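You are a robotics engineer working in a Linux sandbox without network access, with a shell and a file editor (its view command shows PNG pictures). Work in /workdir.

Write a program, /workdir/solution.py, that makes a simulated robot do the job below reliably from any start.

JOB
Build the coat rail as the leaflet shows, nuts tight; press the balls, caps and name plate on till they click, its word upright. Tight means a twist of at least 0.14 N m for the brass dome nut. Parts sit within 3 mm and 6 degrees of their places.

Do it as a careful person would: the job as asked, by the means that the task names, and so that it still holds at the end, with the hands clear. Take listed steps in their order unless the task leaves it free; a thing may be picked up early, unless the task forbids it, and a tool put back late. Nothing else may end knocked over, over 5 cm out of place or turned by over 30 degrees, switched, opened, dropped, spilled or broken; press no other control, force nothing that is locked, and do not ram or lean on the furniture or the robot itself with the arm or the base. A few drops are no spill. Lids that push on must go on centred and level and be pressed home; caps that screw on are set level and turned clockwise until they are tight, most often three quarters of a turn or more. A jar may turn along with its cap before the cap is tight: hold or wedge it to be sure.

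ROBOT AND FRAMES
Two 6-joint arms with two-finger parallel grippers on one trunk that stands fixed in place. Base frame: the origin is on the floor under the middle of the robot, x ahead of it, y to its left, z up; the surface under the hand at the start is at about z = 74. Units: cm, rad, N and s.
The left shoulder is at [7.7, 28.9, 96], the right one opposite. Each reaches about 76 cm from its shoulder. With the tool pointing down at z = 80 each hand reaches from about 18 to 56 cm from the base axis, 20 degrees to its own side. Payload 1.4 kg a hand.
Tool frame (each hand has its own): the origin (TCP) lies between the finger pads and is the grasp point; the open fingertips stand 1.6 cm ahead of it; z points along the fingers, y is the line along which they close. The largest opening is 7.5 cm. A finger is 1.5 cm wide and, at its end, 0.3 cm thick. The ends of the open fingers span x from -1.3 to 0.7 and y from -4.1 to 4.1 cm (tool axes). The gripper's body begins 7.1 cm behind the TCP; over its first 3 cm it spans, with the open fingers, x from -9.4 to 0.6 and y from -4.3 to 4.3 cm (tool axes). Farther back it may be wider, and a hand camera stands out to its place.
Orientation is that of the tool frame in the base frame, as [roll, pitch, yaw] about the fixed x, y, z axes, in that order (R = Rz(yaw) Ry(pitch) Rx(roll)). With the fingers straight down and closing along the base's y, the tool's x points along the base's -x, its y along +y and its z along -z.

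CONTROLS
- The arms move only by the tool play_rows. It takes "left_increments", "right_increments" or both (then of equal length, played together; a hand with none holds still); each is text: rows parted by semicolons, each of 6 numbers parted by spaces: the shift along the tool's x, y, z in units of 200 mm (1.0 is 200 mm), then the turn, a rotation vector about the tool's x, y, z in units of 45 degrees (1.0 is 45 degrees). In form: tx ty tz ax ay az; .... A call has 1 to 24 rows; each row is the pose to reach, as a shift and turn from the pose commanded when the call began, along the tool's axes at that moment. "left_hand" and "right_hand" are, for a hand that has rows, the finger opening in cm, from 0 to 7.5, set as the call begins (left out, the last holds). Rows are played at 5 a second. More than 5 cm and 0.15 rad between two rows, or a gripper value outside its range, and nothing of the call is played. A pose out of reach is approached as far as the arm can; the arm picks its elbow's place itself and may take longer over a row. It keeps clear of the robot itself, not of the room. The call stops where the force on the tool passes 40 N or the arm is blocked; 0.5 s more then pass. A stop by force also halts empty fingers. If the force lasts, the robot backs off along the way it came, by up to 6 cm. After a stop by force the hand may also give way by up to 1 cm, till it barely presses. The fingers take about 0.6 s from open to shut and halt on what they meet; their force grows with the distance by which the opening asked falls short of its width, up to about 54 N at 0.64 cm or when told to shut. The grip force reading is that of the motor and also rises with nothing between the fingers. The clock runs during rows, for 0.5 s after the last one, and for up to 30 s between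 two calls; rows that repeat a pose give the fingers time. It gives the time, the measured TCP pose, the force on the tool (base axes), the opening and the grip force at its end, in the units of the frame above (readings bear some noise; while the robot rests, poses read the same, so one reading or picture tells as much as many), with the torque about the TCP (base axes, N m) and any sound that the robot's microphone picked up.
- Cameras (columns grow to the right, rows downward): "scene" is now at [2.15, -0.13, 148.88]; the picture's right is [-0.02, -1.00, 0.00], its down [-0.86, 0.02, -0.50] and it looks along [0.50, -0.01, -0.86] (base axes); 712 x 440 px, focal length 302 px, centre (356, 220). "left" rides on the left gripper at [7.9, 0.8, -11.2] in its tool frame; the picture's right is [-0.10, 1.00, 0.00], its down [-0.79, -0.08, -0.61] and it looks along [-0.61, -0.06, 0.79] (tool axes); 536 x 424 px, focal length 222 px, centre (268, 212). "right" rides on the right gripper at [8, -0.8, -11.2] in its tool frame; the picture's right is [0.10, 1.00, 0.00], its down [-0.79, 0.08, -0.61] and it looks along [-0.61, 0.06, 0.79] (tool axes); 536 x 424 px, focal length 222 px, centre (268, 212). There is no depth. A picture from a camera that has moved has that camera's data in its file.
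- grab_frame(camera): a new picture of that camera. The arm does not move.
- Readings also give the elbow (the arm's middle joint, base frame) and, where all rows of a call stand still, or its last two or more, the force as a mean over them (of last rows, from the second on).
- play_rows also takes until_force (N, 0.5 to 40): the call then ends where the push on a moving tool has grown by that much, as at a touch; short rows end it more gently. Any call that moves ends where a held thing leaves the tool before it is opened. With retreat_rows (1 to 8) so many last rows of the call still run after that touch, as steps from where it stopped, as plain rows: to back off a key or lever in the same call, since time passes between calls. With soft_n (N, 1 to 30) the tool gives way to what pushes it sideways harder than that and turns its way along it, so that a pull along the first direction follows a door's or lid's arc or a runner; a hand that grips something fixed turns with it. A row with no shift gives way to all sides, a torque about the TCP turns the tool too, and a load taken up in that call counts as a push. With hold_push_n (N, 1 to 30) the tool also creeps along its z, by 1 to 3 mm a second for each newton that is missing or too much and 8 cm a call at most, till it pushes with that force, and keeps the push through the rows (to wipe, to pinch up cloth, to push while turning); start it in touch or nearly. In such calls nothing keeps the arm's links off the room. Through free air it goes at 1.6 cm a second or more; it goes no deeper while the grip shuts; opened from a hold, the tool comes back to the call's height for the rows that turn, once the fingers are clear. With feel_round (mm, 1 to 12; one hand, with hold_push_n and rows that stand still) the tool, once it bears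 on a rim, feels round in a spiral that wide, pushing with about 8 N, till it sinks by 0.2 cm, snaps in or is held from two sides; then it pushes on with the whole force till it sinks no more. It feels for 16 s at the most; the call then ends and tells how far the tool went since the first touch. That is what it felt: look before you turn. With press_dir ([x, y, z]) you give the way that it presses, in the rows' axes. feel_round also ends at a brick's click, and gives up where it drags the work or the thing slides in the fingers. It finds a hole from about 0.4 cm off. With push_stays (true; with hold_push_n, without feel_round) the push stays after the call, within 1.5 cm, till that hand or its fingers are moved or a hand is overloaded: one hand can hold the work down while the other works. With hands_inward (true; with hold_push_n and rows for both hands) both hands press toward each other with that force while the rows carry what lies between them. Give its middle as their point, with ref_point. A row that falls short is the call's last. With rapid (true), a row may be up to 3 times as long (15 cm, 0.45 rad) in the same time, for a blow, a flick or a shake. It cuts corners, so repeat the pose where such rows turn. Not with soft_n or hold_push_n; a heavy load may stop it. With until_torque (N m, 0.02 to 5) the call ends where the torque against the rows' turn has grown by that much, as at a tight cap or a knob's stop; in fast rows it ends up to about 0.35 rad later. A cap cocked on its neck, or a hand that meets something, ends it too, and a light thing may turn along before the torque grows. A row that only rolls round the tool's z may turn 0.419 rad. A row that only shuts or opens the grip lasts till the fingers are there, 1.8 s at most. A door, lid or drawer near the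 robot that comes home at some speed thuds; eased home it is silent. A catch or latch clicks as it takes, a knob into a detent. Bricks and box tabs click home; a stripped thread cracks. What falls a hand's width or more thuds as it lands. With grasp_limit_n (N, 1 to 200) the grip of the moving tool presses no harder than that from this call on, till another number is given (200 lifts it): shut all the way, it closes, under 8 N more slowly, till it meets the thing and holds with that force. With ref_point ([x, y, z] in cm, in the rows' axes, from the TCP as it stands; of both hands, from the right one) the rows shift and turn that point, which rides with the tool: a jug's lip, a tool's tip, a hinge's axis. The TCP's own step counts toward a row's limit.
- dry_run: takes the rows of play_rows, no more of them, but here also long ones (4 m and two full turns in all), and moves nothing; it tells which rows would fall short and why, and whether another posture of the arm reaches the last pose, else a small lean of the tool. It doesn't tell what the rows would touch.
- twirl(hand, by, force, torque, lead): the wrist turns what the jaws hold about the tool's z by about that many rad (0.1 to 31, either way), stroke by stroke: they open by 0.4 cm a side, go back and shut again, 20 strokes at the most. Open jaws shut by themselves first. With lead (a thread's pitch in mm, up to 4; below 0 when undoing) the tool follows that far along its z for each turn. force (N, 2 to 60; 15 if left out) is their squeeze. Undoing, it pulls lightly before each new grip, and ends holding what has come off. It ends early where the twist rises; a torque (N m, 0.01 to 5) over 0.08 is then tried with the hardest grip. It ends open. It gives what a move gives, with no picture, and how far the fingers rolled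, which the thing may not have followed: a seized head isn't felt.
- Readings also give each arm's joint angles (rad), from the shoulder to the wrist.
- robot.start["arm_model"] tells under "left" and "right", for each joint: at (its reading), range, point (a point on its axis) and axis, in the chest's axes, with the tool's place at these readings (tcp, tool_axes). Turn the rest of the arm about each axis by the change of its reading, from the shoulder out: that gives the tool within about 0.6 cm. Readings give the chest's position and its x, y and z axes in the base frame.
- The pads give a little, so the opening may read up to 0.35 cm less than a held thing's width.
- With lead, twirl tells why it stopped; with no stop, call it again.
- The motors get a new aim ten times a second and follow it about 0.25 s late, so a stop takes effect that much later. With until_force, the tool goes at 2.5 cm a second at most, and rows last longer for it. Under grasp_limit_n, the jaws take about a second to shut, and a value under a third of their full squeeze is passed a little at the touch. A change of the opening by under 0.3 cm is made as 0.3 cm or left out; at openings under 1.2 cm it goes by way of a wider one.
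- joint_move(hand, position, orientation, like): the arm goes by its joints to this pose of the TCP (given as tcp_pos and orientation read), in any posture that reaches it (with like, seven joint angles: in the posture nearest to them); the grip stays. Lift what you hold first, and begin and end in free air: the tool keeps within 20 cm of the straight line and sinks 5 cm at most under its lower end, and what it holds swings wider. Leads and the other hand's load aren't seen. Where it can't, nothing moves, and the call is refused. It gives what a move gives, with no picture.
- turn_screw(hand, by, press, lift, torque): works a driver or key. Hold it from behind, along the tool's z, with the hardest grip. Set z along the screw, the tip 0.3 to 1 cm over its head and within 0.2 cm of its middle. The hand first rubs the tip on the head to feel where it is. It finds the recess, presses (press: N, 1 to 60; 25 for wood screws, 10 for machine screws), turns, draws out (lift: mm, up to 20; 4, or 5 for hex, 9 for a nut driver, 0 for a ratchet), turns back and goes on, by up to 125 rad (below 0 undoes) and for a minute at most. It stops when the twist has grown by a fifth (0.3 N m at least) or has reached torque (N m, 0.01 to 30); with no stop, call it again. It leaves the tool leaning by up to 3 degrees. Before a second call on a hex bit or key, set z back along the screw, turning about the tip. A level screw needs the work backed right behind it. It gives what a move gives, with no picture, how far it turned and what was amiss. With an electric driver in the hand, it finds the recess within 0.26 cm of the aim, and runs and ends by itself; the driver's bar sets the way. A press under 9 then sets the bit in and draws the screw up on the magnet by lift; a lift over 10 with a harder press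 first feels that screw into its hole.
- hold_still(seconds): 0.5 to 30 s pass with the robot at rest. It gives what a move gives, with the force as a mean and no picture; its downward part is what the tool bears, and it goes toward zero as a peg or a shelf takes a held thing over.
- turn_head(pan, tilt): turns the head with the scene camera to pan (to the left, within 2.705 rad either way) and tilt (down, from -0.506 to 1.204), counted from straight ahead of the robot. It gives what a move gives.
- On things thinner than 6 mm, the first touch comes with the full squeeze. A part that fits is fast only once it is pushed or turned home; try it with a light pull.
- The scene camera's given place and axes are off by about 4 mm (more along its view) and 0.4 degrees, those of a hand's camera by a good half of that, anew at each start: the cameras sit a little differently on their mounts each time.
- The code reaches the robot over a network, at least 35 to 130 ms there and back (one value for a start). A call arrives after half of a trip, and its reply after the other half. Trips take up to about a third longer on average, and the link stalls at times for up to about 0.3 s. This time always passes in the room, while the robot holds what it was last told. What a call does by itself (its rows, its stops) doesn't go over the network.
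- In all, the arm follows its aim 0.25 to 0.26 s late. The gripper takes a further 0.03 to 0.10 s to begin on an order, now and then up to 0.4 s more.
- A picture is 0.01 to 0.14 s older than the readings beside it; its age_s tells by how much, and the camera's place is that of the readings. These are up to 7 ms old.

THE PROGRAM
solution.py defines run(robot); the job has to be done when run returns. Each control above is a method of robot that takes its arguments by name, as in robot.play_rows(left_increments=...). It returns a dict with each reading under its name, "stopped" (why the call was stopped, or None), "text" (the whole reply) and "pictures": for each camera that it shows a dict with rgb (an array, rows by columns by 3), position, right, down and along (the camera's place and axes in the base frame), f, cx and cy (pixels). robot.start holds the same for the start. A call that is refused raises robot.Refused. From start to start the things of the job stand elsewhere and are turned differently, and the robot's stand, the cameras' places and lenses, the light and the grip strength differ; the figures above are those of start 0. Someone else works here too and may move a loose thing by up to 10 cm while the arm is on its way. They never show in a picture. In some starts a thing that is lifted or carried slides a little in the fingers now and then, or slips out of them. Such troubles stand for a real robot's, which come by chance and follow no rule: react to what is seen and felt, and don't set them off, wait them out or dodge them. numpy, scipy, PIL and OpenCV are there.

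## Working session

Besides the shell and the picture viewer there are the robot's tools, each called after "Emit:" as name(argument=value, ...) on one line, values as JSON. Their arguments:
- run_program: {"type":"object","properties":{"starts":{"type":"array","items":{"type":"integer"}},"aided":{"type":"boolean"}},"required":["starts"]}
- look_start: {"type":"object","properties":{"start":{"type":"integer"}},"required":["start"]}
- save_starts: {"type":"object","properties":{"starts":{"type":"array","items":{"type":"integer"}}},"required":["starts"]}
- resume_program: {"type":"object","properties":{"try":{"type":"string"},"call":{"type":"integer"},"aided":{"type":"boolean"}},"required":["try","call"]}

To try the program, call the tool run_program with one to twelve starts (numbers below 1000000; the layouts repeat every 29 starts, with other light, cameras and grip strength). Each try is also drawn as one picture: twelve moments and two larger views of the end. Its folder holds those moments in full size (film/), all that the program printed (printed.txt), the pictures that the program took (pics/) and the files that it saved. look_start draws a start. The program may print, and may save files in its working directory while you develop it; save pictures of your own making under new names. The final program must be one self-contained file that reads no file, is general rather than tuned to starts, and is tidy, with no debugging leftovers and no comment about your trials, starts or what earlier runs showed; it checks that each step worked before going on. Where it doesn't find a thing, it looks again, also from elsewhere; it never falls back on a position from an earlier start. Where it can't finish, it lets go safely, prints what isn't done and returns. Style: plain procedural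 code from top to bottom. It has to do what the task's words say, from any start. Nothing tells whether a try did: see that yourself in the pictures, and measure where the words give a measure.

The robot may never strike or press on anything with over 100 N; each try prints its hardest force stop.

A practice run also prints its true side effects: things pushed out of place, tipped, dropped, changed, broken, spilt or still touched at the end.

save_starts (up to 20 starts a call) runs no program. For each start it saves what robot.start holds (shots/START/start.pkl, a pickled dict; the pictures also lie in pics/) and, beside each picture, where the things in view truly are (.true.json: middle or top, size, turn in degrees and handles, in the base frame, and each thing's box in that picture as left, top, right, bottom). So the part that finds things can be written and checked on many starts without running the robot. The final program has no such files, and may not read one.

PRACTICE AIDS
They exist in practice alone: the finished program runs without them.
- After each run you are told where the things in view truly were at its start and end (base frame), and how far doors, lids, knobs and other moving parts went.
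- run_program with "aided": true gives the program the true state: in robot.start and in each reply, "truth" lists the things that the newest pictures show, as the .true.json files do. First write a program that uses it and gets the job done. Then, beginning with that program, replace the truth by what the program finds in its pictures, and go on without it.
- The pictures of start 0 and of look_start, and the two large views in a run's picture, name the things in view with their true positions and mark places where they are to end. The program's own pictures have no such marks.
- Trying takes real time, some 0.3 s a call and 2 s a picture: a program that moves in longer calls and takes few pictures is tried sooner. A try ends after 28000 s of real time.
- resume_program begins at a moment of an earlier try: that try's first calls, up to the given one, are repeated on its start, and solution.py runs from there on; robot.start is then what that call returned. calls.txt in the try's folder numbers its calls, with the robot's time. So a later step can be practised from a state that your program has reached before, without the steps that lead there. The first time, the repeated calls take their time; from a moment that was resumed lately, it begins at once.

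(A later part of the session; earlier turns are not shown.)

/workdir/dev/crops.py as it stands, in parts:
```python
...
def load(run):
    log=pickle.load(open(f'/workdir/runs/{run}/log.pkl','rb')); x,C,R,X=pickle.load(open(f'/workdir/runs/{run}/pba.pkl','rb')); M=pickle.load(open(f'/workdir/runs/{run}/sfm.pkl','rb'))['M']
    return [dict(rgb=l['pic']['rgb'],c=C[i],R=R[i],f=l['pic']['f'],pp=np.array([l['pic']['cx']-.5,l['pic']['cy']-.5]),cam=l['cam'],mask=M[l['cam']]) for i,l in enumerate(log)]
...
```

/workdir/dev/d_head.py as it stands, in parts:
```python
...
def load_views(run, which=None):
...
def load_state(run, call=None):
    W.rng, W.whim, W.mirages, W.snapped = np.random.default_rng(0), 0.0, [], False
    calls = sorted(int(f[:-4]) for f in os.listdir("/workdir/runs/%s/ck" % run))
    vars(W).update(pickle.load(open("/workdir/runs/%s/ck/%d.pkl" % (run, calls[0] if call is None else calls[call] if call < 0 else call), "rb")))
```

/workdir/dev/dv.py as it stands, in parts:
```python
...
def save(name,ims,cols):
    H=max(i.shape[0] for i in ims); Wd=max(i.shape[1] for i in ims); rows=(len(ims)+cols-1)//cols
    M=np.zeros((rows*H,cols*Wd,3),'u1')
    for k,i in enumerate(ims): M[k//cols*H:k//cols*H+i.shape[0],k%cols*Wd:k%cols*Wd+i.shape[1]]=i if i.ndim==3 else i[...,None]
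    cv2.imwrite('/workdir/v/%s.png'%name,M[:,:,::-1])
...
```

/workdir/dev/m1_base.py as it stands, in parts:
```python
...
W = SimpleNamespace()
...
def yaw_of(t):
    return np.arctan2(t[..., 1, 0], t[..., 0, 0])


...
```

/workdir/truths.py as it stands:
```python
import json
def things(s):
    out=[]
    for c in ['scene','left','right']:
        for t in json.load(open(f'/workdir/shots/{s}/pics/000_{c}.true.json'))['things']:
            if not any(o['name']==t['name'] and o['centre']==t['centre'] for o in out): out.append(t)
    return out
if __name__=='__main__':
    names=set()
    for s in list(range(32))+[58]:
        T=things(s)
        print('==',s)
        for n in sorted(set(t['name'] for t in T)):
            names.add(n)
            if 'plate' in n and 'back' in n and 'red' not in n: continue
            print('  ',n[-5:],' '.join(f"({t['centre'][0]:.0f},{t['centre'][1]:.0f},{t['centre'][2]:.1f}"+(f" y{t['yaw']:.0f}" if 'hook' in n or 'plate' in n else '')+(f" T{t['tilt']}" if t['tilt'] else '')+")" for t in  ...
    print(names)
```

Emit:
run_program(starts=[125,154,136,132,117,126,140,141,119,121,118,124], aided=true)

```text
start 125: the program ran to its end; ended at 6992 s after 3739 calls; force stops 0; side effects: none; picture: runs/038_start125/film.png
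truly, at the start (base frame, cm): red back plate middle [48.0, 10.5, 75.7], turned -90.0 degrees; swan neck hook middle [57.6, 38.1, 77.3], turned -90.0 degrees; yellow back plate middle [48.0, 24.5, 75.7], turned -90.0 degrees; swan neck hook middle [79.7, 41.4, 77.3], turned 12.0 degrees; green back plate middle [48.0, 3.5, 75.7], turned -90.0 degrees; swan neck hook middle [73.5, 42.2, 77.3], turned 16.0 degrees; blue back plate middle [48.0, 17.5, 75.7], turned -90.0 degrees; swan neck hook middle [62.2, 49.4, 77.3], turned 71.0 degrees; brass dome nut middle [41.8, -15.6, 74.9], turned -138.0 degrees; white ball middle [43.5, -6.9, 75.0], turned -169.0 degrees; brass dome nut middle [66.2, -28.8, 75.7], turned -125.0 degrees; white ball middle [47.3, -3.8, 75.0], turned 89.0 degrees; brass dome nut middle [75.1, -31.7, 74.9], turned 73.0 degrees; white ball middle [52.8, -10.3, 75.0], turned -160.0 degrees; brass dome nut middle [40.7, 0.5, 74.9], turned -44.0 degrees; white ball middle [51.0, -26.1, 75.9], turned -138.0 degrees
truly, at the end (base frame, cm): red back plate middle [64.7, 24.5, 76.8], turned -90.0 degrees; swan neck hook middle [63.1, 24.4, 80.3], turned -89.0 degrees; yellow back plate middle [64.7, 16.5, 76.8], turned -90.0 degrees; swan neck hook middle [63.2, 16.5, 80.3], turned -90.0 degrees; green back plate middle [64.6, 3.5, 76.8], turned -90.0 degrees; swan neck hook middle [63.2, -4.5, 80.3], turned -92.0 degrees; blue back plate middle [64.7, -4.5, 76.8], turned -91.0 degrees; swan neck hook middle [63.1, 3.5, 80.3], turned -90.0 degrees; brass dome nut middle [65.9, 16.5, 78.3], turned -45.0 degrees; white ball middle [61.5, 3.5, 84.0], turned 152.0 degrees; white ball middle [61.5, 24.4, 84.0], turned 179.0 degrees; brass dome nut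 middle [65.8, -4.5, 78.3], turned 51.0 degrees; white ball middle [61.6, 16.5, 84.0], turned -89.0 degrees; brass dome nut middle [65.9, 24.5, 78.3], turned -31.0 degrees; white ball middle [61.6, -4.4, 84.0], turned -79.0 degrees; copper cover cap middle [64.0, -9.2, 77.2], turned -110.0 degrees
The coat rail is built.

start 154: the program ran to its end; ended at 4088 s after 2795 calls; force stops 0; side effects: none; picture: runs/038_start154/film.png
truly, at the start (base frame, cm): red back plate middle [48.0, 10.5, 75.7], turned -90.0 degrees; swan neck hook middle [57.6, 38.1, 77.3], turned -90.0 degrees; yellow back plate middle [48.0, 24.5, 75.7], turned -90.0 degrees; swan neck hook middle [79.7, 41.4, 77.3], turned 12.0 degrees; green back plate middle [48.0, 3.5, 75.7], turned -90.0 degrees; swan neck hook middle [73.5, 42.2, 77.3], turned 16.0 degrees; blue back plate middle [48.0, 17.5, 75.7], turned -90.0 degrees; swan neck hook middle [62.2, 49.4, 77.3], turned 71.0 degrees; brass dome nut middle [41.8, -15.6, 74.9], turned -138.0 degrees; white ball middle [43.5, -6.9, 75.0], turned -169.0 degrees; brass dome nut middle [66.2, -28.8, 75.7], turned -125.0 degrees; white ball middle [47.3, -3.8, 75.0], turned 89.0 degrees; white ball middle [52.8, -10.3, 75.0], turned -160.0 degrees; brass dome nut middle [40.7, 0.5, 74.9], turned -44.0 degrees; white ball middle [51.0, -26.1, 75.9], turned -138.0 degrees; copper cover cap middle [58.3, -34.6, 76.3], turned -86.0 degrees
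truly, at the end (base frame, cm): red back plate middle [64.7, 24.5, 76.8], turned -91.0 degrees; swan neck hook middle [63.1, 24.4, 80.3], turned -88.0 degrees; yellow back plate middle [64.7, 16.4, 76.8], turned -90.0 degrees; swan neck hook middle [63.2, 3.5, 80.3], turned -91.0 degrees; green back plate middle [64.7, 3.5, 76.8], turned -90.0 degrees; swan neck hook middle [63.2, 16.4, 80.3], turned -89.0 degrees; blue back plate middle [64.7, -4.5, 76.8], turned -89.0 degrees; swan neck hook middle [63.2, -4.5, 80.3], turned -90.0 degrees; brass dome nut middle [65.9, 16.4, 78.3], turned -42.0 degrees; white ball middle [61.6, 3.5, 84.0], turned -142.0 degrees; brass dome nut middle [65.8, -4.6, 78.3], turned 167.0 degrees; white ball middle [61.5, 24.4, 84.0], turned 169.0 degrees; brass dome nut middle [65.9, 3.4, 78.3], turned 44.0 degrees; white ball middle [61.6, 16.4, 84.0], turned -90.0 degrees; brass dome nut middle [65.9, 24.4, 78.3], turned 60.0 degrees; white ball middle [61.6, -4.5, 84.0], turned -138.0 degrees
The coat rail is built.

start 136: the program ran to its end; ended at 3877 s after 2509 calls; force stops 0; side effects: none; picture: runs/038_start136/film.png
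truly, at the start (base frame, cm): red back plate middle [48.1, 15.3, 75.7], turned -80.0 degrees; swan neck hook middle [68.4, 43.3, 77.3], turned -66.0 degrees; yellow back plate middle [45.7, 29.1, 75.7], turned -80.0 degrees; swan neck hook middle [52.8, 47.3, 77.3], turned -81.0 degrees; green back plate middle [49.4, 8.4, 75.7], turned -80.0 degrees; swan neck hook middle [52.5, 40.8, 77.3], turned -89.0 degrees; blue back plate middle [46.9, 22.2, 75.7], turned -80.0 degrees; swan neck hook middle [45.2, 51.8, 77.3], turned -8.0 degrees; brass dome nut middle [47.7, -2.6, 74.9], turned 154.0 degrees; white ball middle [69.9, -34.2, 75.0], turned 80.0 degrees; brass dome nut middle [46.8, -31.2, 74.9], turned -100.0 degrees; white ball middle [57.3, -10.8, 75.0], turned 53.0 degrees; brass dome nut middle [43.2, -8.0, 74.9], turned 133.0 degrees; white ball middle [75.2, -15.7, 75.0], turned 144.0 degrees; brass dome nut middle [51.2, -33.8, 74.9], turned 0.0 degrees; white ball middle [51.2, -30.0, 75.0], turned -165.0 degrees
truly, at the end (base frame, cm): red back plate middle [64.7, 29.5, 76.8], turned -90.0 degrees; swan neck hook middle [63.1, 29.5, 80.3], turned -88.0 degrees; yellow back plate middle [64.7, 21.6, 76.8], turned -90.0 degrees; swan neck hook middle [63.2, 8.5, 80.3], turned -89.0 degrees; green back plate middle [64.7, 8.5, 76.8], turned -90.0 degrees; swan neck hook middle [63.1, 21.6, 80.3], turned -91.0 degrees; blue back plate middle [64.6, 0.5, 76.8], turned -90.0 degrees; swan neck hook middle [63.2, 0.6, 80.3], turned -91.0 degrees; brass dome nut middle [65.9, 29.5, 78.3], turned 168.0 degrees; white ball middle [61.6, 0.6, 84.0], turned 60.0 degrees; brass dome nut middle [65.9, 8.5, 78.3], turned -16.0 degrees; white ball middle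 [61.5, 29.4, 84.0], turned 93.0 degrees; brass dome nut middle [65.9, 21.5, 78.3], turned -112.0 degrees; white ball middle [61.5, 21.6, 84.0], turned 120.0 degrees; brass dome nut middle [65.9, 0.5, 78.3], turned 52.0 degrees; white ball middle [61.6, 8.5, 84.0], turned 166.0 degrees
The coat rail is built.

start 132: the program ran to its end; ended at 2513 s after 1575 calls; force stops 0; side effects: none; picture: runs/038_start132/film.png
truly, at the start (base frame, cm): red back plate middle [31.2, 21.0, 75.7], turned -101.0 degrees; swan neck hook middle [42.7, 58.6, 77.3], turned 155.0 degrees; yellow back plate middle [33.9, 34.8, 75.7], turned -101.0 degrees; swan neck hook middle [59.2, 57.1, 77.3], turned 110.0 degrees; green back plate middle [29.9, 14.2, 75.7], turned -101.0 degrees; blue back plate middle [32.5, 27.9, 75.7], turned -101.0 degrees; swan neck hook middle [29.6, 55.4, 77.3], turned -162.0 degrees; brass dome nut middle [30.5, 15.3, 76.7], turned -10.0 degrees; white ball middle [57.9, 5.2, 75.0], turned 55.0 degrees; brass dome nut middle [27.3, -2.4, 74.9], turned -175.0 degrees; white ball middle [50.1, -1.9, 75.0], turned 115.0 degrees; brass dome nut middle [61.4, -12.8, 74.9], turned 98.0 degrees; white ball middle [33.3, 3.5, 75.0], turned -112.0 degrees; brass dome nut middle [36.2, -19.1, 75.7], turned 73.0 degrees; white ball middle [34.7, -23.6, 75.0], turned -114.0 degrees; copper cover cap middle [49.9, -17.4, 76.3], turned -91.0 degrees
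truly, at the end (base frame, cm): red back plate middle [49.6, 39.5, 76.8], turned -90.0 degrees; swan neck hook middle [48.1, 31.5, 80.3], turned -89.0 degrees; yellow back plate middle [49.6, 31.5, 76.8], turned -90.0 degrees; swan neck hook middle [48.1, 39.5, 80.3], turned -90.0 degrees; green back plate middle [49.6, 18.5, 76.8], turned -90.0 degrees; swan neck hook middle [48.1, 10.5, 80.3], turned -90.0 degrees; blue back plate middle [49.6, 10.5, 76.8], turned -90.0 degrees; swan neck hook middle [48.1, 18.5, 80.3], turned -90.0 degrees; white ball middle [46.5, 39.5, 84.0], turned 25.0 degrees; brass dome nut middle [50.8, 39.5, 78.3], turned -70.0 degrees; white ball middle [46.5, 18.5, 84.0], turned 174.0 degrees; brass dome nut middle [50.8, 31.5, 78.3], turned 6.0 degrees; white ball middle [46.5, 31.5, 84.0], turned -31.0 degrees; brass dome nut middle [50.8, 18.5, 78.3], turned -162.0 degrees; white ball middle [46.5, 10.5, 84.0], turned -165.0 degrees; copper cover cap middle [49.0, 5.8, 77.2], turned -49.0 degrees
The coat rail is built.

start 117: the program ran to its end; ended at 2982 s after 1878 calls; force stops 0; side effects: none; picture: runs/038_start117/film.png
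truly, at the start (base frame, cm): red back plate middle [36.9, 14.2, 75.7], turned -93.0 degrees; swan neck hook middle [34.2, 42.4, 77.3], turned 47.0 degrees; yellow back plate middle [37.6, 28.2, 75.7], turned -93.0 degrees; swan neck hook middle [38.9, 63.1, 77.3], turned 3.0 degrees; green back plate middle [36.5, 7.2, 75.7], turned -93.0 degrees; swan neck hook middle [37.3, 51.5, 77.3], turned -136.0 degrees; blue back plate middle [37.2, 21.2, 75.7], turned -93.0 degrees; swan neck hook middle [56.9, 51.5, 77.3], turned -177.0 degrees; brass dome nut middle [45.8, 12.0, 74.9], turned 116.0 degrees; white ball middle [51.5, -29.0, 75.0], turned 72.0 degrees; brass dome nut middle [30.5, -8.6, 74.9], turned -130.0 degrees; white ball middle [56.9, -5.1, 75.0], turned -17.0 degrees; brass dome nut middle [39.8, -4.6, 74.9], turned 73.0 degrees; white ball middle [41.2, -26.9, 75.0], turned 115.0 degrees; brass dome nut middle [43.0, 7.2, 74.9], turned -142.0 degrees; white ball middle [69.7, -10.9, 75.0], turned -158.0 degrees
truly, at the end (base frame, cm): red back plate middle [54.7, 34.6, 76.8], turned -90.0 degrees; swan neck hook middle [53.2, 26.5, 80.3], turned -89.0 degrees; yellow back plate middle [54.7, 26.6, 76.8], turned -90.0 degrees; swan neck hook middle [53.1, 5.5, 80.3], turned -88.0 degrees; green back plate middle [54.7, 13.6, 76.8], turned -90.0 degrees; swan neck hook middle [53.2, 13.5, 80.3], turned -88.0 degrees; blue back plate middle [54.7, 5.5, 76.8], turned -90.0 degrees; swan neck hook middle [53.2, 34.5, 80.3], turned -89.0 degrees; brass dome nut middle [55.9, 34.5, 78.3], turned 157.0 degrees; white ball middle [51.5, 5.4, 84.0], turned 33.0 degrees; brass dome nut middle [55.9, 5.5, 78.3], turned -64.0 degrees; white ball middle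 [51.6, 34.5, 84.0], turned 6.0 degrees; brass dome nut middle [55.9, 13.5, 78.3], turned 112.0 degrees; white ball middle [51.6, 13.5, 84.0], turned -174.0 degrees; brass dome nut middle [55.9, 26.6, 78.3], turned -34.0 degrees; white ball middle [51.6, 26.5, 84.0], turned -152.0 degrees
The coat rail is built.

start 126: the program ran to its end; ended at 3463 s after 2295 calls; force stops 0; side effects: none; picture: runs/038_start126/film.png
truly, at the start (base frame, cm): red back plate middle [42.7, 15.9, 75.7], turned -91.0 degrees; swan neck hook middle [80.1, 47.1, 77.3], turned -48.0 degrees; yellow back plate middle [42.9, 29.9, 75.7], turned -91.0 degrees; swan neck hook middle [38.8, 45.2, 77.3], turned 123.0 degrees; green back plate middle [42.6, 8.9, 75.7], turned -91.0 degrees; swan neck hook middle [55.1, 56.6, 77.3], turned 38.0 degrees; blue back plate middle [42.8, 22.9, 75.7], turned -91.0 degrees; brass dome nut middle [53.6, -21.9, 75.7], turned -54.0 degrees; white ball middle [40.2, 2.6, 75.1], turned 165.0 degrees; brass dome nut middle [70.2, -22.1, 74.9], turned -1.0 degrees; white ball middle [61.2, -30.0, 75.9], turned 12.0 degrees; brass dome nut middle [45.1, -10.3, 74.9], turned -163.0 degrees; white ball middle [47.7, 4.9, 75.2], turned -146.0 degrees; brass dome nut middle [42.4, -33.2, 74.9], turned 87.0 degrees; white ball middle [44.9, 8.8, 76.9], turned -45.0 degrees; copper cover cap middle [57.1, -27.3, 76.3], turned -91.0 degrees
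truly, at the end (base frame, cm): red back plate middle [59.7, 29.5, 76.8], turned -90.0 degrees; swan neck hook middle [58.2, 29.5, 80.3], turned -90.0 degrees; yellow back plate middle [59.7, 21.6, 76.8], turned -90.0 degrees; swan neck hook middle [58.1, 21.6, 80.3], turned -92.0 degrees; green back plate middle [59.7, 8.6, 76.8], turned -91.0 degrees; swan neck hook middle [58.2, 0.5, 80.3], turned -91.0 degrees; blue back plate middle [59.7, 0.5, 76.8], turned -90.0 degrees; swan neck hook middle [58.1, 8.5, 80.3], turned -89.0 degrees; brass dome nut middle [60.9, 0.5, 78.3], turned -15.0 degrees; white ball middle [56.5, 8.4, 84.0], turned 8.0 degrees; brass dome nut middle [60.9, 21.5, 78.3], turned 1.0 degrees; white ball middle [56.5, 0.6, 84.0], turned 78.0 degrees; brass dome nut middle [60.9, 29.5, 78.3], turned -93.0 degrees; white ball middle [56.5, 21.6, 84.0], turned 66.0 degrees; brass dome nut middle [60.9, 8.5, 78.3], turned -178.0 degrees; white ball middle [56.6, 29.5, 84.0], turned 95.0 degrees
The coat rail is built.

start 140: the program ran to its end; ended at 3039 s after 1829 calls; force stops 0; side effects: cr nut3 on the floor; picture: runs/038_start140/film.png
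truly, at the start (base frame, cm): red back plate middle [27.0, 24.9, 75.7], turned -97.0 degrees; swan neck hook middle [54.5, 36.4, 77.3], turned 176.0 degrees; yellow back plate middle [28.7, 38.8, 75.7], turned -97.0 degrees; green back plate middle [26.2, 17.9, 75.7], turned -97.0 degrees; swan neck hook middle [47.3, 52.9, 77.3], turned -99.0 degrees; blue back plate middle [27.9, 31.8, 75.7], turned -97.0 degrees; brass dome nut middle [28.4, -3.8, 74.9], turned 127.0 degrees; white ball middle [58.1, -15.2, 75.0], turned 27.0 degrees; brass dome nut middle [20.7, 6.7, 74.9], turned 8.0 degrees; white ball middle [46.8, -29.3, 75.0], turned -67.0 degrees; brass dome nut middle [26.7, -20.3, 74.9], turned -78.0 degrees; white ball middle [30.4, 23.0, 76.9], turned -143.0 degrees; brass dome nut middle [24.7, 23.0, 76.6], turned 180.0 degrees; white ball middle [54.6, -9.4, 75.0], turned 89.0 degrees; copper cover cap middle [44.3, -21.1, 76.3], turned -90.0 degrees; copper cover cap middle [49.9, -9.9, 76.3], turned -90.0 degrees
truly, at the end (base frame, cm): red back plate middle [44.7, 34.5, 76.8], turned -90.0 degrees; swan neck hook middle [43.1, 26.6, 80.3], turned -90.0 degrees; yellow back plate middle [44.7, 26.5, 76.8], turned -90.0 degrees; swan neck hook middle [43.2, 13.5, 80.3], turned -90.0 degrees; green back plate middle [44.7, 13.5, 76.8], turned -90.0 degrees; swan neck hook middle [43.1, 34.6, 80.3], turned -90.0 degrees; blue back plate middle [44.7, 5.5, 76.8], turned -90.0 degrees; swan neck hook middle [43.1, 5.5, 80.3], turned -88.0 degrees; brass dome nut middle [45.8, 26.5, 78.3], turned -40.0 degrees; white ball middle [41.6, 13.5, 84.0], turned 107.0 degrees; brass dome nut middle [45.8, 34.5, 78.3], turned -138.0 degrees; white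 ball middle [46.8, -29.3, 75.0], turned -67.0 degrees; brass dome nut middle [45.8, 13.5, 78.3], turned 7.0 degrees; white ball middle [41.5, 34.6, 84.0], turned -172.0 degrees; white ball middle [41.5, 26.6, 84.0], turned 50.0 degrees; copper cover cap middle [44.0, 0.8, 77.2], turned -69.0 degrees
Gave up on nut 4: no loose nut is to be seen
Not done: nut 4, ball 4

start 141: the program ran to its end; ended at 2754 s after 1821 calls; force stops 0; side effects: none; picture: runs/038_start141/film.png
truly, at the start (base frame, cm): red back plate middle [37.2, 28.7, 75.7], turned -96.0 degrees; yellow back plate middle [38.7, 42.6, 75.7], turned -97.0 degrees; swan neck hook middle [73.6, 54.6, 77.3], turned -44.0 degrees; green back plate middle [36.4, 21.7, 75.7], turned -97.0 degrees; swan neck hook middle [44.3, 54.7, 77.3], turned 62.0 degrees; blue back plate middle [38.0, 35.6, 75.7], turned -97.0 degrees; swan neck hook middle [61.4, 47.2, 77.3], turned -87.0 degrees; brass dome nut middle [39.5, 28.0, 76.7], turned 69.0 degrees; white ball middle [56.8, -4.9, 75.0], turned -95.0 degrees; brass dome nut middle [43.9, -29.5, 74.8], turned -45.0 degrees; white ball middle [32.2, 8.6, 75.0], turned 121.0 degrees; brass dome nut middle [55.7, -30.8, 74.9], turned 6.0 degrees; white ball middle [33.5, -15.0, 75.0], turned 90.0 degrees; brass dome nut middle [68.4, -13.6, 74.9], turned 30.0 degrees; white ball middle [45.9, -4.7, 75.0], turned 6.0 degrees; copper cover cap middle [52.3, -24.0, 76.3], turned -97.0 degrees
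truly, at the end (base frame, cm): red back plate middle [54.6, 34.5, 76.8], turned -89.0 degrees; swan neck hook middle [53.2, 5.6, 80.3], turned -90.0 degrees; yellow back plate middle [54.6, 26.5, 76.8], turned -90.0 degrees; swan neck hook middle [53.2, 13.6, 80.3], turned -92.0 degrees; green back plate middle [54.6, 13.6, 76.8], turned -90.0 degrees; swan neck hook middle [53.1, 26.5, 80.3], turned -89.0 degrees; blue back plate middle [54.7, 5.6, 76.8], turned -90.0 degrees; swan neck hook middle [53.1, 34.5, 80.3], turned -89.0 degrees; brass dome nut middle [55.8, 34.5, 78.3], turned 16.0 degrees; white ball middle [51.6, 13.7, 84.0], turned -125.0 degrees; white ball middle [51.5, 34.5, 84.0], turned -169.0 degrees; brass dome nut middle [55.8, 13.5, 78.3], turned -180.0 degrees; white ball middle [51.6, 5.6, 84.0], turned 99.0 degrees; brass dome nut middle [55.8, 26.5, 78.3], turned -177.0 degrees; white ball middle [51.5, 26.5, 84.0], turned 16.0 degrees; copper cover cap middle [54.0, 0.8, 77.2], turned 39.0 degrees
The coat rail is built.

start 119: the program ran to its end; ended at 2437 s after 1523 calls; force stops 0; side effects: none; picture: runs/038_start119/film.png
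truly, at the start (base frame, cm): red back plate middle [34.4, 26.1, 75.7], turned -92.0 degrees; swan neck hook middle [35.0, 58.3, 77.3], turned -82.0 degrees; yellow back plate middle [34.9, 40.1, 75.7], turned -92.0 degrees; swan neck hook middle [41.0, 67.9, 77.3], turned -158.0 degrees; green back plate middle [34.2, 19.1, 75.7], turned -92.0 degrees; swan neck hook middle [31.9, 49.9, 77.3], turned -58.0 degrees; blue back plate middle [34.6, 33.1, 75.7], turned -92.0 degrees; swan neck hook middle [58.8, 57.7, 77.3], turned 3.0 degrees; brass dome nut middle [36.3, -23.3, 74.9], turned 174.0 degrees; white ball middle [26.6, -5.3, 75.0], turned -32.0 degrees; brass dome nut middle [44.9, -2.3, 75.7], turned 127.0 degrees; white ball middle [51.3, -21.5, 75.0], turned 38.0 degrees; brass dome nut middle [30.6, 5.4, 74.9], turned -149.0 degrees; white ball middle [59.1, 24.7, 75.0], turned 120.0 degrees; brass dome nut middle [31.1, 0.1, 74.9], turned -44.0 degrees; white ball middle [59.1, 10.1, 75.0], turned -117.0 degrees
truly, at the end (base frame, cm): red back plate middle [49.6, 39.6, 76.8], turned -90.0 degrees; swan neck hook middle [48.1, 18.5, 80.3], turned -89.0 degrees; yellow back plate middle [49.7, 31.6, 76.8], turned -91.0 degrees; swan neck hook middle [48.1, 10.5, 80.3], turned -89.0 degrees; green back plate middle [49.7, 18.5, 76.8], turned -90.0 degrees; swan neck hook middle [48.1, 31.5, 80.3], turned -89.0 degrees; blue back plate middle [49.7, 10.6, 76.8], turned -90.0 degrees; swan neck hook middle [48.2, 39.6, 80.3], turned -90.0 degrees; brass dome nut middle [50.8, 10.5, 78.3], turned -82.0 degrees; white ball middle [46.5, 31.5, 84.0], turned 99.0 degrees; brass dome nut middle [50.8, 39.5, 78.3], turned -165.0 degrees; white ball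 middle [46.5, 18.5, 84.0], turned 60.0 degrees; brass dome nut middle [50.8, 18.5, 78.3], turned -29.0 degrees; white ball middle [46.6, 39.6, 84.0], turned 31.0 degrees; brass dome nut middle [50.8, 31.5, 78.3], turned -10.0 degrees; white ball middle [46.5, 10.5, 84.0], turned -167.0 degrees
The coat rail is built.

start 121: the program ran to its end; ended at 2661 s after 1657 calls; force stops 0; side effects: none; picture: runs/038_start121/film.png
truly, at the start (base frame, cm): red back plate middle [29.2, 15.9, 75.7], turned -87.0 degrees; swan neck hook middle [48.1, 46.0, 77.3], turned 71.0 degrees; yellow back plate middle [28.6, 29.8, 75.7], turned -87.0 degrees; swan neck hook middle [55.4, 22.6, 77.3], turned 40.0 degrees; green back plate middle [29.6, 8.9, 75.7], turned -87.0 degrees; swan neck hook middle [59.9, 44.7, 77.3], turned -93.0 degrees; blue back plate middle [28.9, 22.9, 75.7], turned -87.0 degrees; swan neck hook middle [30.7, 42.6, 77.3], turned 10.0 degrees; brass dome nut middle [26.8, -28.1, 74.9], turned -165.0 degrees; white ball middle [19.4, 5.5, 75.0], turned 136.0 degrees; brass dome nut middle [20.1, -11.4, 74.9], turned -146.0 degrees; white ball middle [26.4, -20.9, 75.0], turned 142.0 degrees; brass dome nut middle [39.1, -16.4, 76.1], turned 180.0 degrees; white ball middle [32.1, -10.2, 75.0], turned -50.0 degrees; brass dome nut middle [28.5, 0.0, 74.8], turned 42.0 degrees; white ball middle [27.5, -9.7, 75.0], turned -169.0 degrees
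truly, at the end (base frame, cm): red back plate middle [44.6, 29.5, 76.8], turned -90.0 degrees; swan neck hook middle [43.1, 29.5, 80.3], turned -90.0 degrees; yellow back plate middle [44.5, 21.5, 76.8], turned -90.0 degrees; swan neck hook middle [43.0, 0.6, 80.3], turned -89.0 degrees; green back plate middle [44.5, 8.5, 76.8], turned -90.0 degrees; swan neck hook middle [43.1, 8.5, 80.3], turned -89.0 degrees; blue back plate middle [44.6, 0.5, 76.8], turned -90.0 degrees; swan neck hook middle [43.1, 21.5, 80.3], turned -90.0 degrees; brass dome nut middle [45.8, 8.5, 78.3], turned -95.0 degrees; white ball middle [41.5, 29.5, 84.0], turned 45.0 degrees; brass dome nut middle [45.8, 21.5, 78.3], turned -109.0 degrees; white ball middle [41.4, 0.5, 84.0], turned 98.0 degrees; brass dome nut middle [45.8, 0.5, 78.3], turned 137.0 degrees; white ball middle [41.5, 21.5, 84.0], turned -71.0 degrees; brass dome nut middle [45.8, 29.5, 78.3], turned 26.0 degrees; white ball middle [41.4, 8.5, 84.0], turned -109.0 degrees
The coat rail is built.

start 118: the program ran to its end; ended at 2279 s after 1442 calls; force stops 0; side effects: none; picture: runs/038_start118/film.png
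truly, at the start (base frame, cm): red back plate middle [27.7, 26.7, 75.7], turned -91.0 degrees; swan neck hook middle [64.2, 68.9, 77.3], turned -170.0 degrees; yellow back plate middle [27.9, 40.7, 75.7], turned -91.0 degrees; swan neck hook middle [44.0, 61.0, 77.3], turned -21.0 degrees; green back plate middle [27.6, 19.7, 75.7], turned -91.0 degrees; swan neck hook middle [29.0, 49.3, 77.3], turned -85.0 degrees; blue back plate middle [27.8, 33.7, 75.7], turned -91.0 degrees; swan neck hook middle [55.1, 66.6, 77.3], turned -78.0 degrees; brass dome nut middle [34.4, -11.3, 74.9], turned -39.0 degrees; white ball middle [27.2, -4.1, 75.0], turned 124.0 degrees; white ball middle [31.1, 5.0, 75.1], turned 64.0 degrees; brass dome nut middle [25.5, 0.9, 74.9], turned -132.0 degrees; white ball middle [44.8, -7.3, 76.0], turned 173.0 degrees; brass dome nut middle [52.9, -5.5, 75.7], turned 98.0 degrees; white ball middle [21.0, -3.1, 75.0], turned 64.0 degrees; copper cover cap middle [49.6, -13.3, 76.3], turned -110.0 degrees
truly, at the end (base frame, cm): red back plate middle [44.6, 44.6, 76.8], turned -90.0 degrees; swan neck hook middle [43.1, 15.5, 80.3], turned -90.0 degrees; yellow back plate middle [44.6, 36.5, 76.8], turned -90.0 degrees; swan neck hook middle [43.2, 44.5, 80.3], turned -90.0 degrees; green back plate middle [44.6, 23.5, 76.8], turned -90.0 degrees; swan neck hook middle [43.2, 36.5, 80.3], turned -89.0 degrees; blue back plate middle [44.6, 15.5, 76.8], turned -90.0 degrees; swan neck hook middle [43.2, 23.6, 80.3], turned -90.0 degrees; brass dome nut middle [45.8, 36.5, 78.3], turned 167.0 degrees; white ball middle [41.5, 15.6, 84.0], turned -178.0 degrees; brass dome nut middle [45.8, 15.5, 78.3], turned -3.0 degrees; white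 ball middle [41.5, 44.5, 84.0], turned 170.0 degrees; brass dome nut middle [45.8, 44.5, 78.3], turned -14.0 degrees; white ball middle [41.6, 36.5, 84.0], turned 111.0 degrees; brass dome nut middle [45.8, 23.5, 78.3], turned 95.0 degrees; white ball middle [41.5, 23.6, 84.0], turned -38.0 degrees
The coat rail is built.

start 124: the program ran to its end; ended at 2393 s after 1498 calls; force stops 0; side effects: none; picture: runs/038_start124/film.png
truly, at the start (base frame, cm): red back plate middle [32.0, 28.9, 75.7], turned -92.0 degrees; swan neck hook middle [31.3, 56.5, 77.3], turned -29.0 degrees; yellow back plate middle [32.6, 42.9, 75.7], turned -92.0 degrees; swan neck hook middle [40.6, 65.4, 77.3], turned -124.0 degrees; green back plate middle [31.7, 21.9, 75.7], turned -92.0 degrees; blue back plate middle [32.3, 35.9, 75.7], turned -92.0 degrees; swan neck hook middle [55.5, 61.1, 77.3], turned 60.0 degrees; brass dome nut middle [51.7, -4.7, 75.7], turned -30.0 degrees; white ball middle [40.5, -19.6, 75.0], turned 28.0 degrees; brass dome nut middle [47.8, -18.2, 74.9], turned -9.0 degrees; white ball middle [61.7, -2.4, 75.0], turned 162.0 degrees; brass dome nut middle [64.7, 7.9, 74.8], turned -59.0 degrees; white ball middle [25.9, 3.9, 75.0], turned -101.0 degrees; brass dome nut middle [27.6, -2.0, 74.9], turned -78.0 degrees; white ball middle [39.5, 22.3, 75.0], turned 73.0 degrees; copper cover cap middle [47.8, -11.8, 76.3], turned -88.0 degrees
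truly, at the end (base frame, cm): red back plate middle [49.6, 44.5, 76.8], turned -90.0 degrees; swan neck hook middle [48.2, 36.5, 80.3], turned -88.0 degrees; yellow back plate middle [49.7, 36.5, 76.8], turned -90.0 degrees; swan neck hook middle [48.2, 23.5, 80.3], turned -89.0 degrees; green back plate middle [49.7, 23.5, 76.8], turned -90.0 degrees; swan neck hook middle [48.2, 15.5, 80.3], turned -91.0 degrees; blue back plate middle [49.7, 15.5, 76.8], turned -90.0 degrees; swan neck hook middle [48.2, 44.5, 80.3], turned -89.0 degrees; brass dome nut middle [50.9, 36.5, 78.3], turned 83.0 degrees; white ball middle [46.5, 15.6, 84.0], turned 118.0 degrees; brass dome nut middle [50.9, 15.5, 78.3], turned 141.0 degrees; white ball middle [46.6, 23.5, 84.0], turned 141.0 degrees; brass dome nut middle [50.9, 44.5, 78.3], turned -58.0 degrees; white ball middle [46.6, 36.5, 84.0], turned 19.0 degrees; brass dome nut middle [50.9, 23.5, 78.3], turned 16.0 degrees; white ball middle [46.6, 44.4, 84.0], turned 63.0 degrees
The coat rail is built.
```

```bash
cd /workdir/dev
grep -n "TROUBLE\|MIRAGE" /workdir/runs/038_start*/log.txt | cut -c19-130
```

```text
start117/log.txt:14:[97 191] TROUBLE in gather there is no room to put a name down 
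start117/log.txt:694:[1172 1924] TROUBLE a ball does not go on 
start117/log.txt:875:[1447 2300] TROUBLE a ball does not snap in 
start117/log.txt:985:[1628 2565] MIRAGE a name is not where it was seen
start117/log.txt:987:[1636 2583] MIRAGE a name is not where it was seen
start117/log.txt:989:[1643 2594] MIRAGE a name is not where it was seen
start117/log.txt:991:[1659 2624] MIRAGE a name is not where it was seen
start117/log.txt:993:[1666 2636] MIRAGE a name is not where it was seen
start117/log.txt:995:[1676 2652] MIRAGE a name is not where it was seen
start117/log.txt:997:[1682 2660] MIRAGE a name is not where it was seen
start117/log.txt:999:[1689 2672] MIRAGE a name is not where it was seen
start117/log.txt:1001:[1720 2732] MIRAGE a name is not where it was seen
start117/log.txt:1003:[1740 2769] MIRAGE a name is not where it was seen
start117/log.txt:1004:[1742 2773] TROUBLE no loose name is to be seen 
start117/log.txt:1008:[1758 2804] MIRAGE a name is not where it was seen
start117/log.txt:1010:[1766 2821] MIRAGE a name is not where it was seen
start117/log.txt:1012:[1773 2832] MIRAGE a name is not where it was seen
start117/log.txt:1014:[1780 2844] MIRAGE a name is not where it was seen
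start117/log.txt:1016:[1798 2873] MIRAGE a name is not where it was seen
start118/log.txt:406:[729 1175] TROUBLE the arm was stopped on its way 
start119/log.txt:350:[597 931] TROUBLE a nut has moved 
start121/log.txt:564:[1022 1696] MIRAGE a nut is not where it was seen
start121/log.txt:567:[1030 1715] MIRAGE a nut is not where it was seen
start121/log.txt:570:[1036 1724] MIRAGE a nut is not where it was seen
start121/log.txt:573:[1044 1742] MIRAGE a nut is not where it was seen
start121/log.txt:576:[1052 1754] MIRAGE a nut is not where it was seen
start121/log.txt:579:[1059 1767] MIRAGE a nut is not where it was seen
start121/log.txt:582:[1065 1776] MIRAGE a nut is not where it was seen
start121/log.txt:585:[1071 1785] MIRAGE a nut is not where it was seen
start121/log.txt:588:[1079 1798] MIRAGE a nut is not where it was seen
start121/log.txt:595:[1112 1872] TROUBLE a nut is not where it was seen 
start125/log.txt:213:[380 588] TROUBLE the fingers missed a hook 
start125/log.txt:326:[636 1265] TROUBLE a hook cannot be gripped 
start125/log.txt:439:[886 1880] TROUBLE a hook cannot be gripped 
start125/log.txt:506:[1063 2380] TROUBLE a hook cannot be gripped 
start125/log.txt:573:[1237 2885] TROUBLE a hook cannot be gripped 
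start125/log.txt:640:[1413 3348] TROUBLE a hook cannot be gripped 
start125/log.txt:712:[1580 3744] TROUBLE the hook has slipped 
start125/log.txt:726:[1605 3797] TROUBLE the arm was stopped on its way 
start125/log.txt:740:[1630 3850] TROUBLE the arm was stopped on its way 
start125/log.txt:1117:[2334 4976] TROUBLE the nut has slipped 
start126/log.txt:292:[517 780] TROUBLE the arm was stopped on its way 
start126/log.txt:469:[805 1265] TROUBLE the nut has slipped 
start126/log.txt:551:[920 1397] TROUBLE a nut does not go on 
start132/log.txt:95:[213 350] TROUBLE a nut is not where it was seen 
start132/log.txt:168:[332 555] TROUBLE the arm was stopped on its way 
start132/log.txt:607:[1055 1773] TROUBLE the arm was stopped on its way 
start140/log.txt:49:[153 278] TROUBLE the arm was stopped on its way 
start140/log.txt:385:[670 1043] TROUBLE the nut has slipped 
start140/log.txt:567:[1051 1820] TROUBLE no loose nut is to be seen 
start140/log.txt:571:[1112 1933] TROUBLE no loose nut is to be seen 
start140/log.txt:575:[1172 2033] TROUBLE no loose nut is to be seen 
start140/log.txt:579:[1234 2141] TROUBLE no loose nut is to be seen 
start140/log.txt:585:[1274 2210] MIRAGE a nut is not where it was seen
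start140/log.txt:586:[1300 2254] TROUBLE no loose nut is to be seen 
start140/log.txt:590:[1361 2359] TROUBLE no loose nut is to be seen 
start140/log.txt:596:[1402 2430] MIRAGE a nut is not where it was seen
start140/log.txt:597:[1428 2478] TROUBLE no loose nut is to be seen 
start140/log.txt:601:[1488 2576] TROUBLE no loose nut is to be seen 
start141/log.txt:264:[457 682] TROUBLE the arm was stopped on its way 
start141/log.txt:1084:[1755 2662] TROUBLE the arm was stopped on its way 
start154/log.txt:258:[454 691] TROUBLE there is no room to put a hook down 
start154/log.txt:398:[667 1008] TROUBLE a nut has moved 
start154/log.txt:821:[1426 2130] TROUBLE a nut does not go on 
```

```bash
cd /workdir/dev; grep -n "examine.*nut\|plan \|put \|CHECKPOINT done\|>>\|landed" /workdir/runs/038_start140/log.txt | grep -v "stopped in row.*torque\|twist" | cut -c1-170 | head -90
```

```text
7:[80 149] plan left staged 2.706 3.300 yaw 86 pitch 10 [1.8]
12:[87 159]    put [32.7   51.748 74.   ] tilt 0 0.071 2.603 0.024
16:[92 167]    landed [-0.101 -0.075 -0.102] [-1.8 -2.   7.5]
26:[116 223] plan right staged 2.676 3.700 yaw 60 pitch 30 [2.2]
31:[123 230]    put [30.  6. 74.] tilt 0 0.000 2.513 0.000
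36:[129 237]    landed [ 0.073  0.099 -0.057] [-2.8 -4.2  7.6]
40:[145 267] examine left nut [24.953 23.167 76.735] -> [24.997 22.968 76.485] tilt 83 yaw -63 [0.287 0.394 0.315]
42:[145 267] plan left staged 3.474 2.990 yaw -63 pitch -33 [2.14]
47:[152 276]    put [30. 65. 74.] tilt 0 0.000 2.513 0.000
48:[153 276]    >> play_rows {} ['stopped in row 5 (left hand): the held thing left the tool; the commanded pose is now the measured one']
50:[154 278]    >> play_rows {} ['heard: thud']
57:[168 317] plan left direct 1.035 4.860 yaw -8 pitch -10 [3.36]
86:[210 362] CHECKPOINT done plate 0 call 210 cpu 71 real 578
90:[219 392] plan left direct 0.524 4.860 yaw -7 pitch -10 [3.36]
127:[269 441] CHECKPOINT done plate 1 call 269 cpu 85 real 714
132:[277 469] plan left direct 2.923 4.860 yaw -7 pitch -10 [3.36]
161:[319 515] CHECKPOINT done plate 2 call 319 cpu 98 real 820
165:[327 543] plan left direct 2.756 4.210 yaw -7 pitch -0 [3.36]
194:[369 589] CHECKPOINT done plate 3 call 369 cpu 112 real 917
198:[377 613] plan left direct 0.013 3.300 yaw -9 pitch 10 [1.8]
226:[418 655] CHECKPOINT done hook 0 call 418 cpu 123 real 997
230:[426 680] plan left staged 2.705 3.300 yaw 60 pitch 10 [1.8]
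235:[433 688]    put [27.748 66.3   74.   ] tilt 0 0.000 2.603 0.000
239:[438 696]    landed [-0.052 -0.061  0.001] [0.7 3.3 5. ]
243:[447 708] plan left direct 0.013 3.300 yaw 150 pitch 10 [1.8]
271:[490 763] CHECKPOINT done hook 1 call 490 cpu 138 real 1118
275:[499 792] plan left staged 2.834 3.300 yaw 96 pitch -0 [1.8]
280:[506 801]    put [32.252 59.7   74.   ] tilt 0 0.000 2.603 0.000
284:[511 808]    landed [-0.05  -0.103 -0.004] [-0.3  1.4  5.3]
288:[520 822] plan left direct 0.013 3.300 yaw -30 pitch 10 [1.8]
316:[561 875] CHECKPOINT done hook 2 call 561 cpu 155 real 1263
320:[570 901] plan left direct 0.075 3.300 yaw 15 pitch 20 [1.8]
360:[624 966] CHECKPOINT done hook 3 call 624 cpu 166 real 1380
361:[634 989] examine left nut [20.985  6.744 74.85 ] -> [20.8    6.846 74.956] tilt 0 yaw 0 [0.597 0.604 0.59 ]
364:[634 989] plan left staged 4.291 3.640 yaw 0 pitch -20 [2.14]
369:[641 999]    put [30. 52. 74.] tilt 0 0.000 4.017 0.000
374:[648 1010]    landed [-0.059  0.056  0.006] [1.7 0.1 6.2]
375:[657 1024] examine left nut [30.   52.   74.85] -> [29.859 52.021 74.904] tilt 0 yaw -0 [0.583 0.637 0.547]
378:[657 1024] plan left direct 1.517 3.640 yaw 110 pitch -0 [2.14]
383:[669 1041]    >> play_rows {} ['stopped in row 4 (left hand): the held thing left the tool; the commanded pose is now the measured one']
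389:[685 1069] examine left nut [33.318 50.74  74.85 ] -> [33.248 50.525 74.896] tilt 180 yaw 172 [0.079 0.556 0.56 ]
392:[685 1069] plan left staged 9.413 3.640 yaw 102 pitch -30 [2.14]
397:[692 1080]    put [29.282 54.415 75.254] tilt 103 0.204 8.569 0.000
402:[698 1090]    landed [ 0.169 -0.112 -0.016] [-1.8  0.6  5.5]
403:[707 1105] examine left nut [30.    54.    75.068] -> [29.884 53.707 75.136] tilt 97 yaw 150 [0.507 0.425 0.48 ]
406:[707 1105] plan left staged 5.733 3.640 yaw -30 pitch -37 [2.14]
411:[714 1116]    put [38.839 53.093 74.218] tilt 13 0.398 4.677 0.133
416:[720 1125]    landed [ 0.025 -0.086 -0.117] [-2.7  0.1  4.9]
417:[729 1140] examine left nut [39.    53.    75.048] -> [39.175 52.834 74.888] tilt 0 yaw -0 [0.587 0.545 0.54 ]
420:[729 1140] plan left direct 1.522 3.640 yaw -40 pitch 0 [2.14]
461:[801 1294] CHECKPOINT done nut 0 call 801 cpu 178 real 1969
462:[811 1316] examine left nut [28.607 -3.789 74.85 ] -> [28.463 -3.716 74.935] tilt 0 yaw 0 [0.598 0.559 0.576]
465:[811 1316] plan left direct 1.417 3.640 yaw -130 pitch -10 [2.14]
507:[887 1481] CHECKPOINT done nut 1 call 887 cpu 181 real 2414
508:[896 1502] examine left nut [ 26.731 -20.347  74.85 ] -> [ 26.707 -20.117  75.185] tilt 0 yaw -0 [0.635 0.621 0.57 ]
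511:[896 1502] plan left staged 4.190 3.640 yaw -120 pitch 30 [2.14]
516:[903 1510]    put [30. 61. 74.] tilt 0 0.000 4.029 0.000
519:[908 1522]    landed [ 0.053 -0.098  0.058] [-0.7 -0.6  6.7]
520:[917 1534] examine left nut [30.   61.   74.85] -> [30.207 60.879 74.858] tilt 0 yaw -0 [0.587 0.519 0.46 ]
523:[917 1534] plan left direct 1.529 3.640 yaw 80 pitch 0 [2.14]
566:[994 1696] CHECKPOINT done nut 2 call 994 cpu 184 real 2810
583:[1274 2210] examine left nut [63.538 14.164 74.85 ] -> [64.202 15.808 76.805] tilt 91 yaw -95 [0.125 0.122 0.132]
594:[1402 2430] examine left nut [63.953 12.828 74.85 ] -> [65.303 13.42  76.66 ] tilt 27 yaw 23 [0.132 0.056 0.036]
602:[1489 2578] CHECKPOINT done nut 3 call 1489 cpu 258 real 3692
606:[1498 2595] plan left direct 0.013 3.700 yaw 30 pitch 10 [2.2]
630:[1529 2628]    >> play_rows {} ['heard: snap']
635:[1538 2639] CHECKPOINT done ball 0 call 1538 cpu 260 real 3790
641:[1555 2676] plan left direct 0.249 3.700 yaw -30 pitch 40 [2.2]
668:[1589 2712]    >> play_rows {} ['heard: snap']
673:[1598 2724] CHECKPOINT done ball 1 call 1598 cpu 262 real 3913
677:[1606 2737] plan right direct 0.211 3.700 yaw -30 pitch 30 [2.2]
708:[1644 2776]    >> play_rows {} ['heard: snap']
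713:[1654 2795] CHECKPOINT done ball 2 call 1654 cpu 263 real 4025
719:[1670 2829] plan left direct 0.249 3.550 yaw -70 pitch 40 [2.05]
751:[1712 2875]    >> play_rows {} ['heard: snap']
756:[1721 2888] CHECKPOINT done cap 0 call 1721 cpu 265 real 4176
762:[1729 2903] plan right direct 0.075 3.550 yaw -40 pitch 20 [2.05]
786:[1761 2932]    >> play_rows {} ['heard: snap']
791:[1772 2952] CHECKPOINT done cap 1 call 1772 cpu 267 real 4287
794:[1782 2975] plan left direct 1.224 4.100 yaw -88 pitch 20 [2.6]
816:[1819 3022]    >> play_rows {} ['heard: snap']
820:[1828 3034] CHECKPOINT done name 0 call 1828 cpu 269 real 4418
```

```bash
cd /workdir/dev; export OMP_NUM_THREADS=1 OPENBLAS_NUM_THREADS=1; sed -n 38,56p /workdir/runs/038_start140/log.txt | cut -c1-190; sed -n 150,157p /workdir/runs/038_start140/calls.txt | cut -c1-400; cat > t79.py <<'E'
from dv import *
import glob,os
run='038_start140'
meta=pickle.load(open('/workdir/runs/%s/views.pkl'%run,'rb'))
idx=[i for i,m in enumerate(meta) if m['tag']=='lifted'][2]
V=load_views(run,range(idx-1,idx+5)); print([(v.tag,v.camera,os.path.basename(v.file)) for v in V])
load_state(run); print(W.table[:3,3], yaw_of(W.table))
save('a',[cv2.resize(v.rgb,(536,424)) for v in V],3)
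E
python t79.py
```

```text
[139 254]       truth [27.0, 24.9, 75.7] err [0.24 0.15 0.07] yaw -97.000 tilt 0
[139 254] ASIDE nut [24.953 23.167 76.735]
[145 267] examine left nut [24.953 23.167 76.735] -> [24.997 22.968 76.485] tilt 83 yaw -63 [0.287 0.394 0.315]
[145 267]       truth [24.7, 23.0, 76.6] err [ 0.3  -0.03 -0.12] yaw 180.000 tilt 20
[145 267] plan left staged 3.474 2.990 yaw -63 pitch -33 [2.14]
[147 271]    over [-0.06  -0.064 -0.007] 0.350
[149 273]    down [-0.034  0.023  0.108] [ 1.1 -1.5  1.6]
[150 274]    shut 2.110 2.140
[152 276]    held [0.174 0.005 0.021] [-0.     0.003  0.   ] [0.252] 2.080
[152 276]    put [30. 65. 74.] tilt 0 0.000 2.513 0.000
[153 276]    >> play_rows {} ['stopped in row 5 (left hand): the held thing left the tool; the commanded pose is now the measured one']
[153 278] TROUBLE the arm was stopped on its way 
[154 278]    >> play_rows {} ['heard: thud']
[160 290]    rail [0.05  0.006 0.088] 0.003 [0.488 0.479 0.469] [-1.867 -2.235  2.788]
[160 290] check plate 0 [-0.111 -0.082  0.08 ] [-0.037 -0.002 -0.012] [0.013 0.019 0.028]
[160 290]       truth [28.7, 38.8, 75.7] err [15.97 -4.25  1.31] yaw -97.000 tilt 0
[168 317] examine left red [27.072 25.132 75.7  ] -> [27.14  25.163 75.719] tilt 0 yaw 172 [0.648 0.645 0.542]
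[168 317]       truth [27.0, 25.0, 75.7] err [0.14 0.16 0.02] yaw -98.000 tilt 0
[168 317]  red [27.14  25.163 75.719]
150 274.5 s play_rows
151 275.9 s play_rows
152 276.0 s grab_frame
153 277.9 s play_rows
154 279.3 s play_rows
155 282.3 s play_rows
156 282.4 s grab_frame
157 285.8 s play_rows
[('over', 'right', '143_right.png'), ('lifted', 'right', '148_right.png'), ('examine', 'left', '162_left.png'), ('examine', 'left', '164_left.png'), ('examine', 'left', '166_left.png'), ('examine', 'left', '168_left.png')]
[61.1 19.6 74. ] 0.0
```

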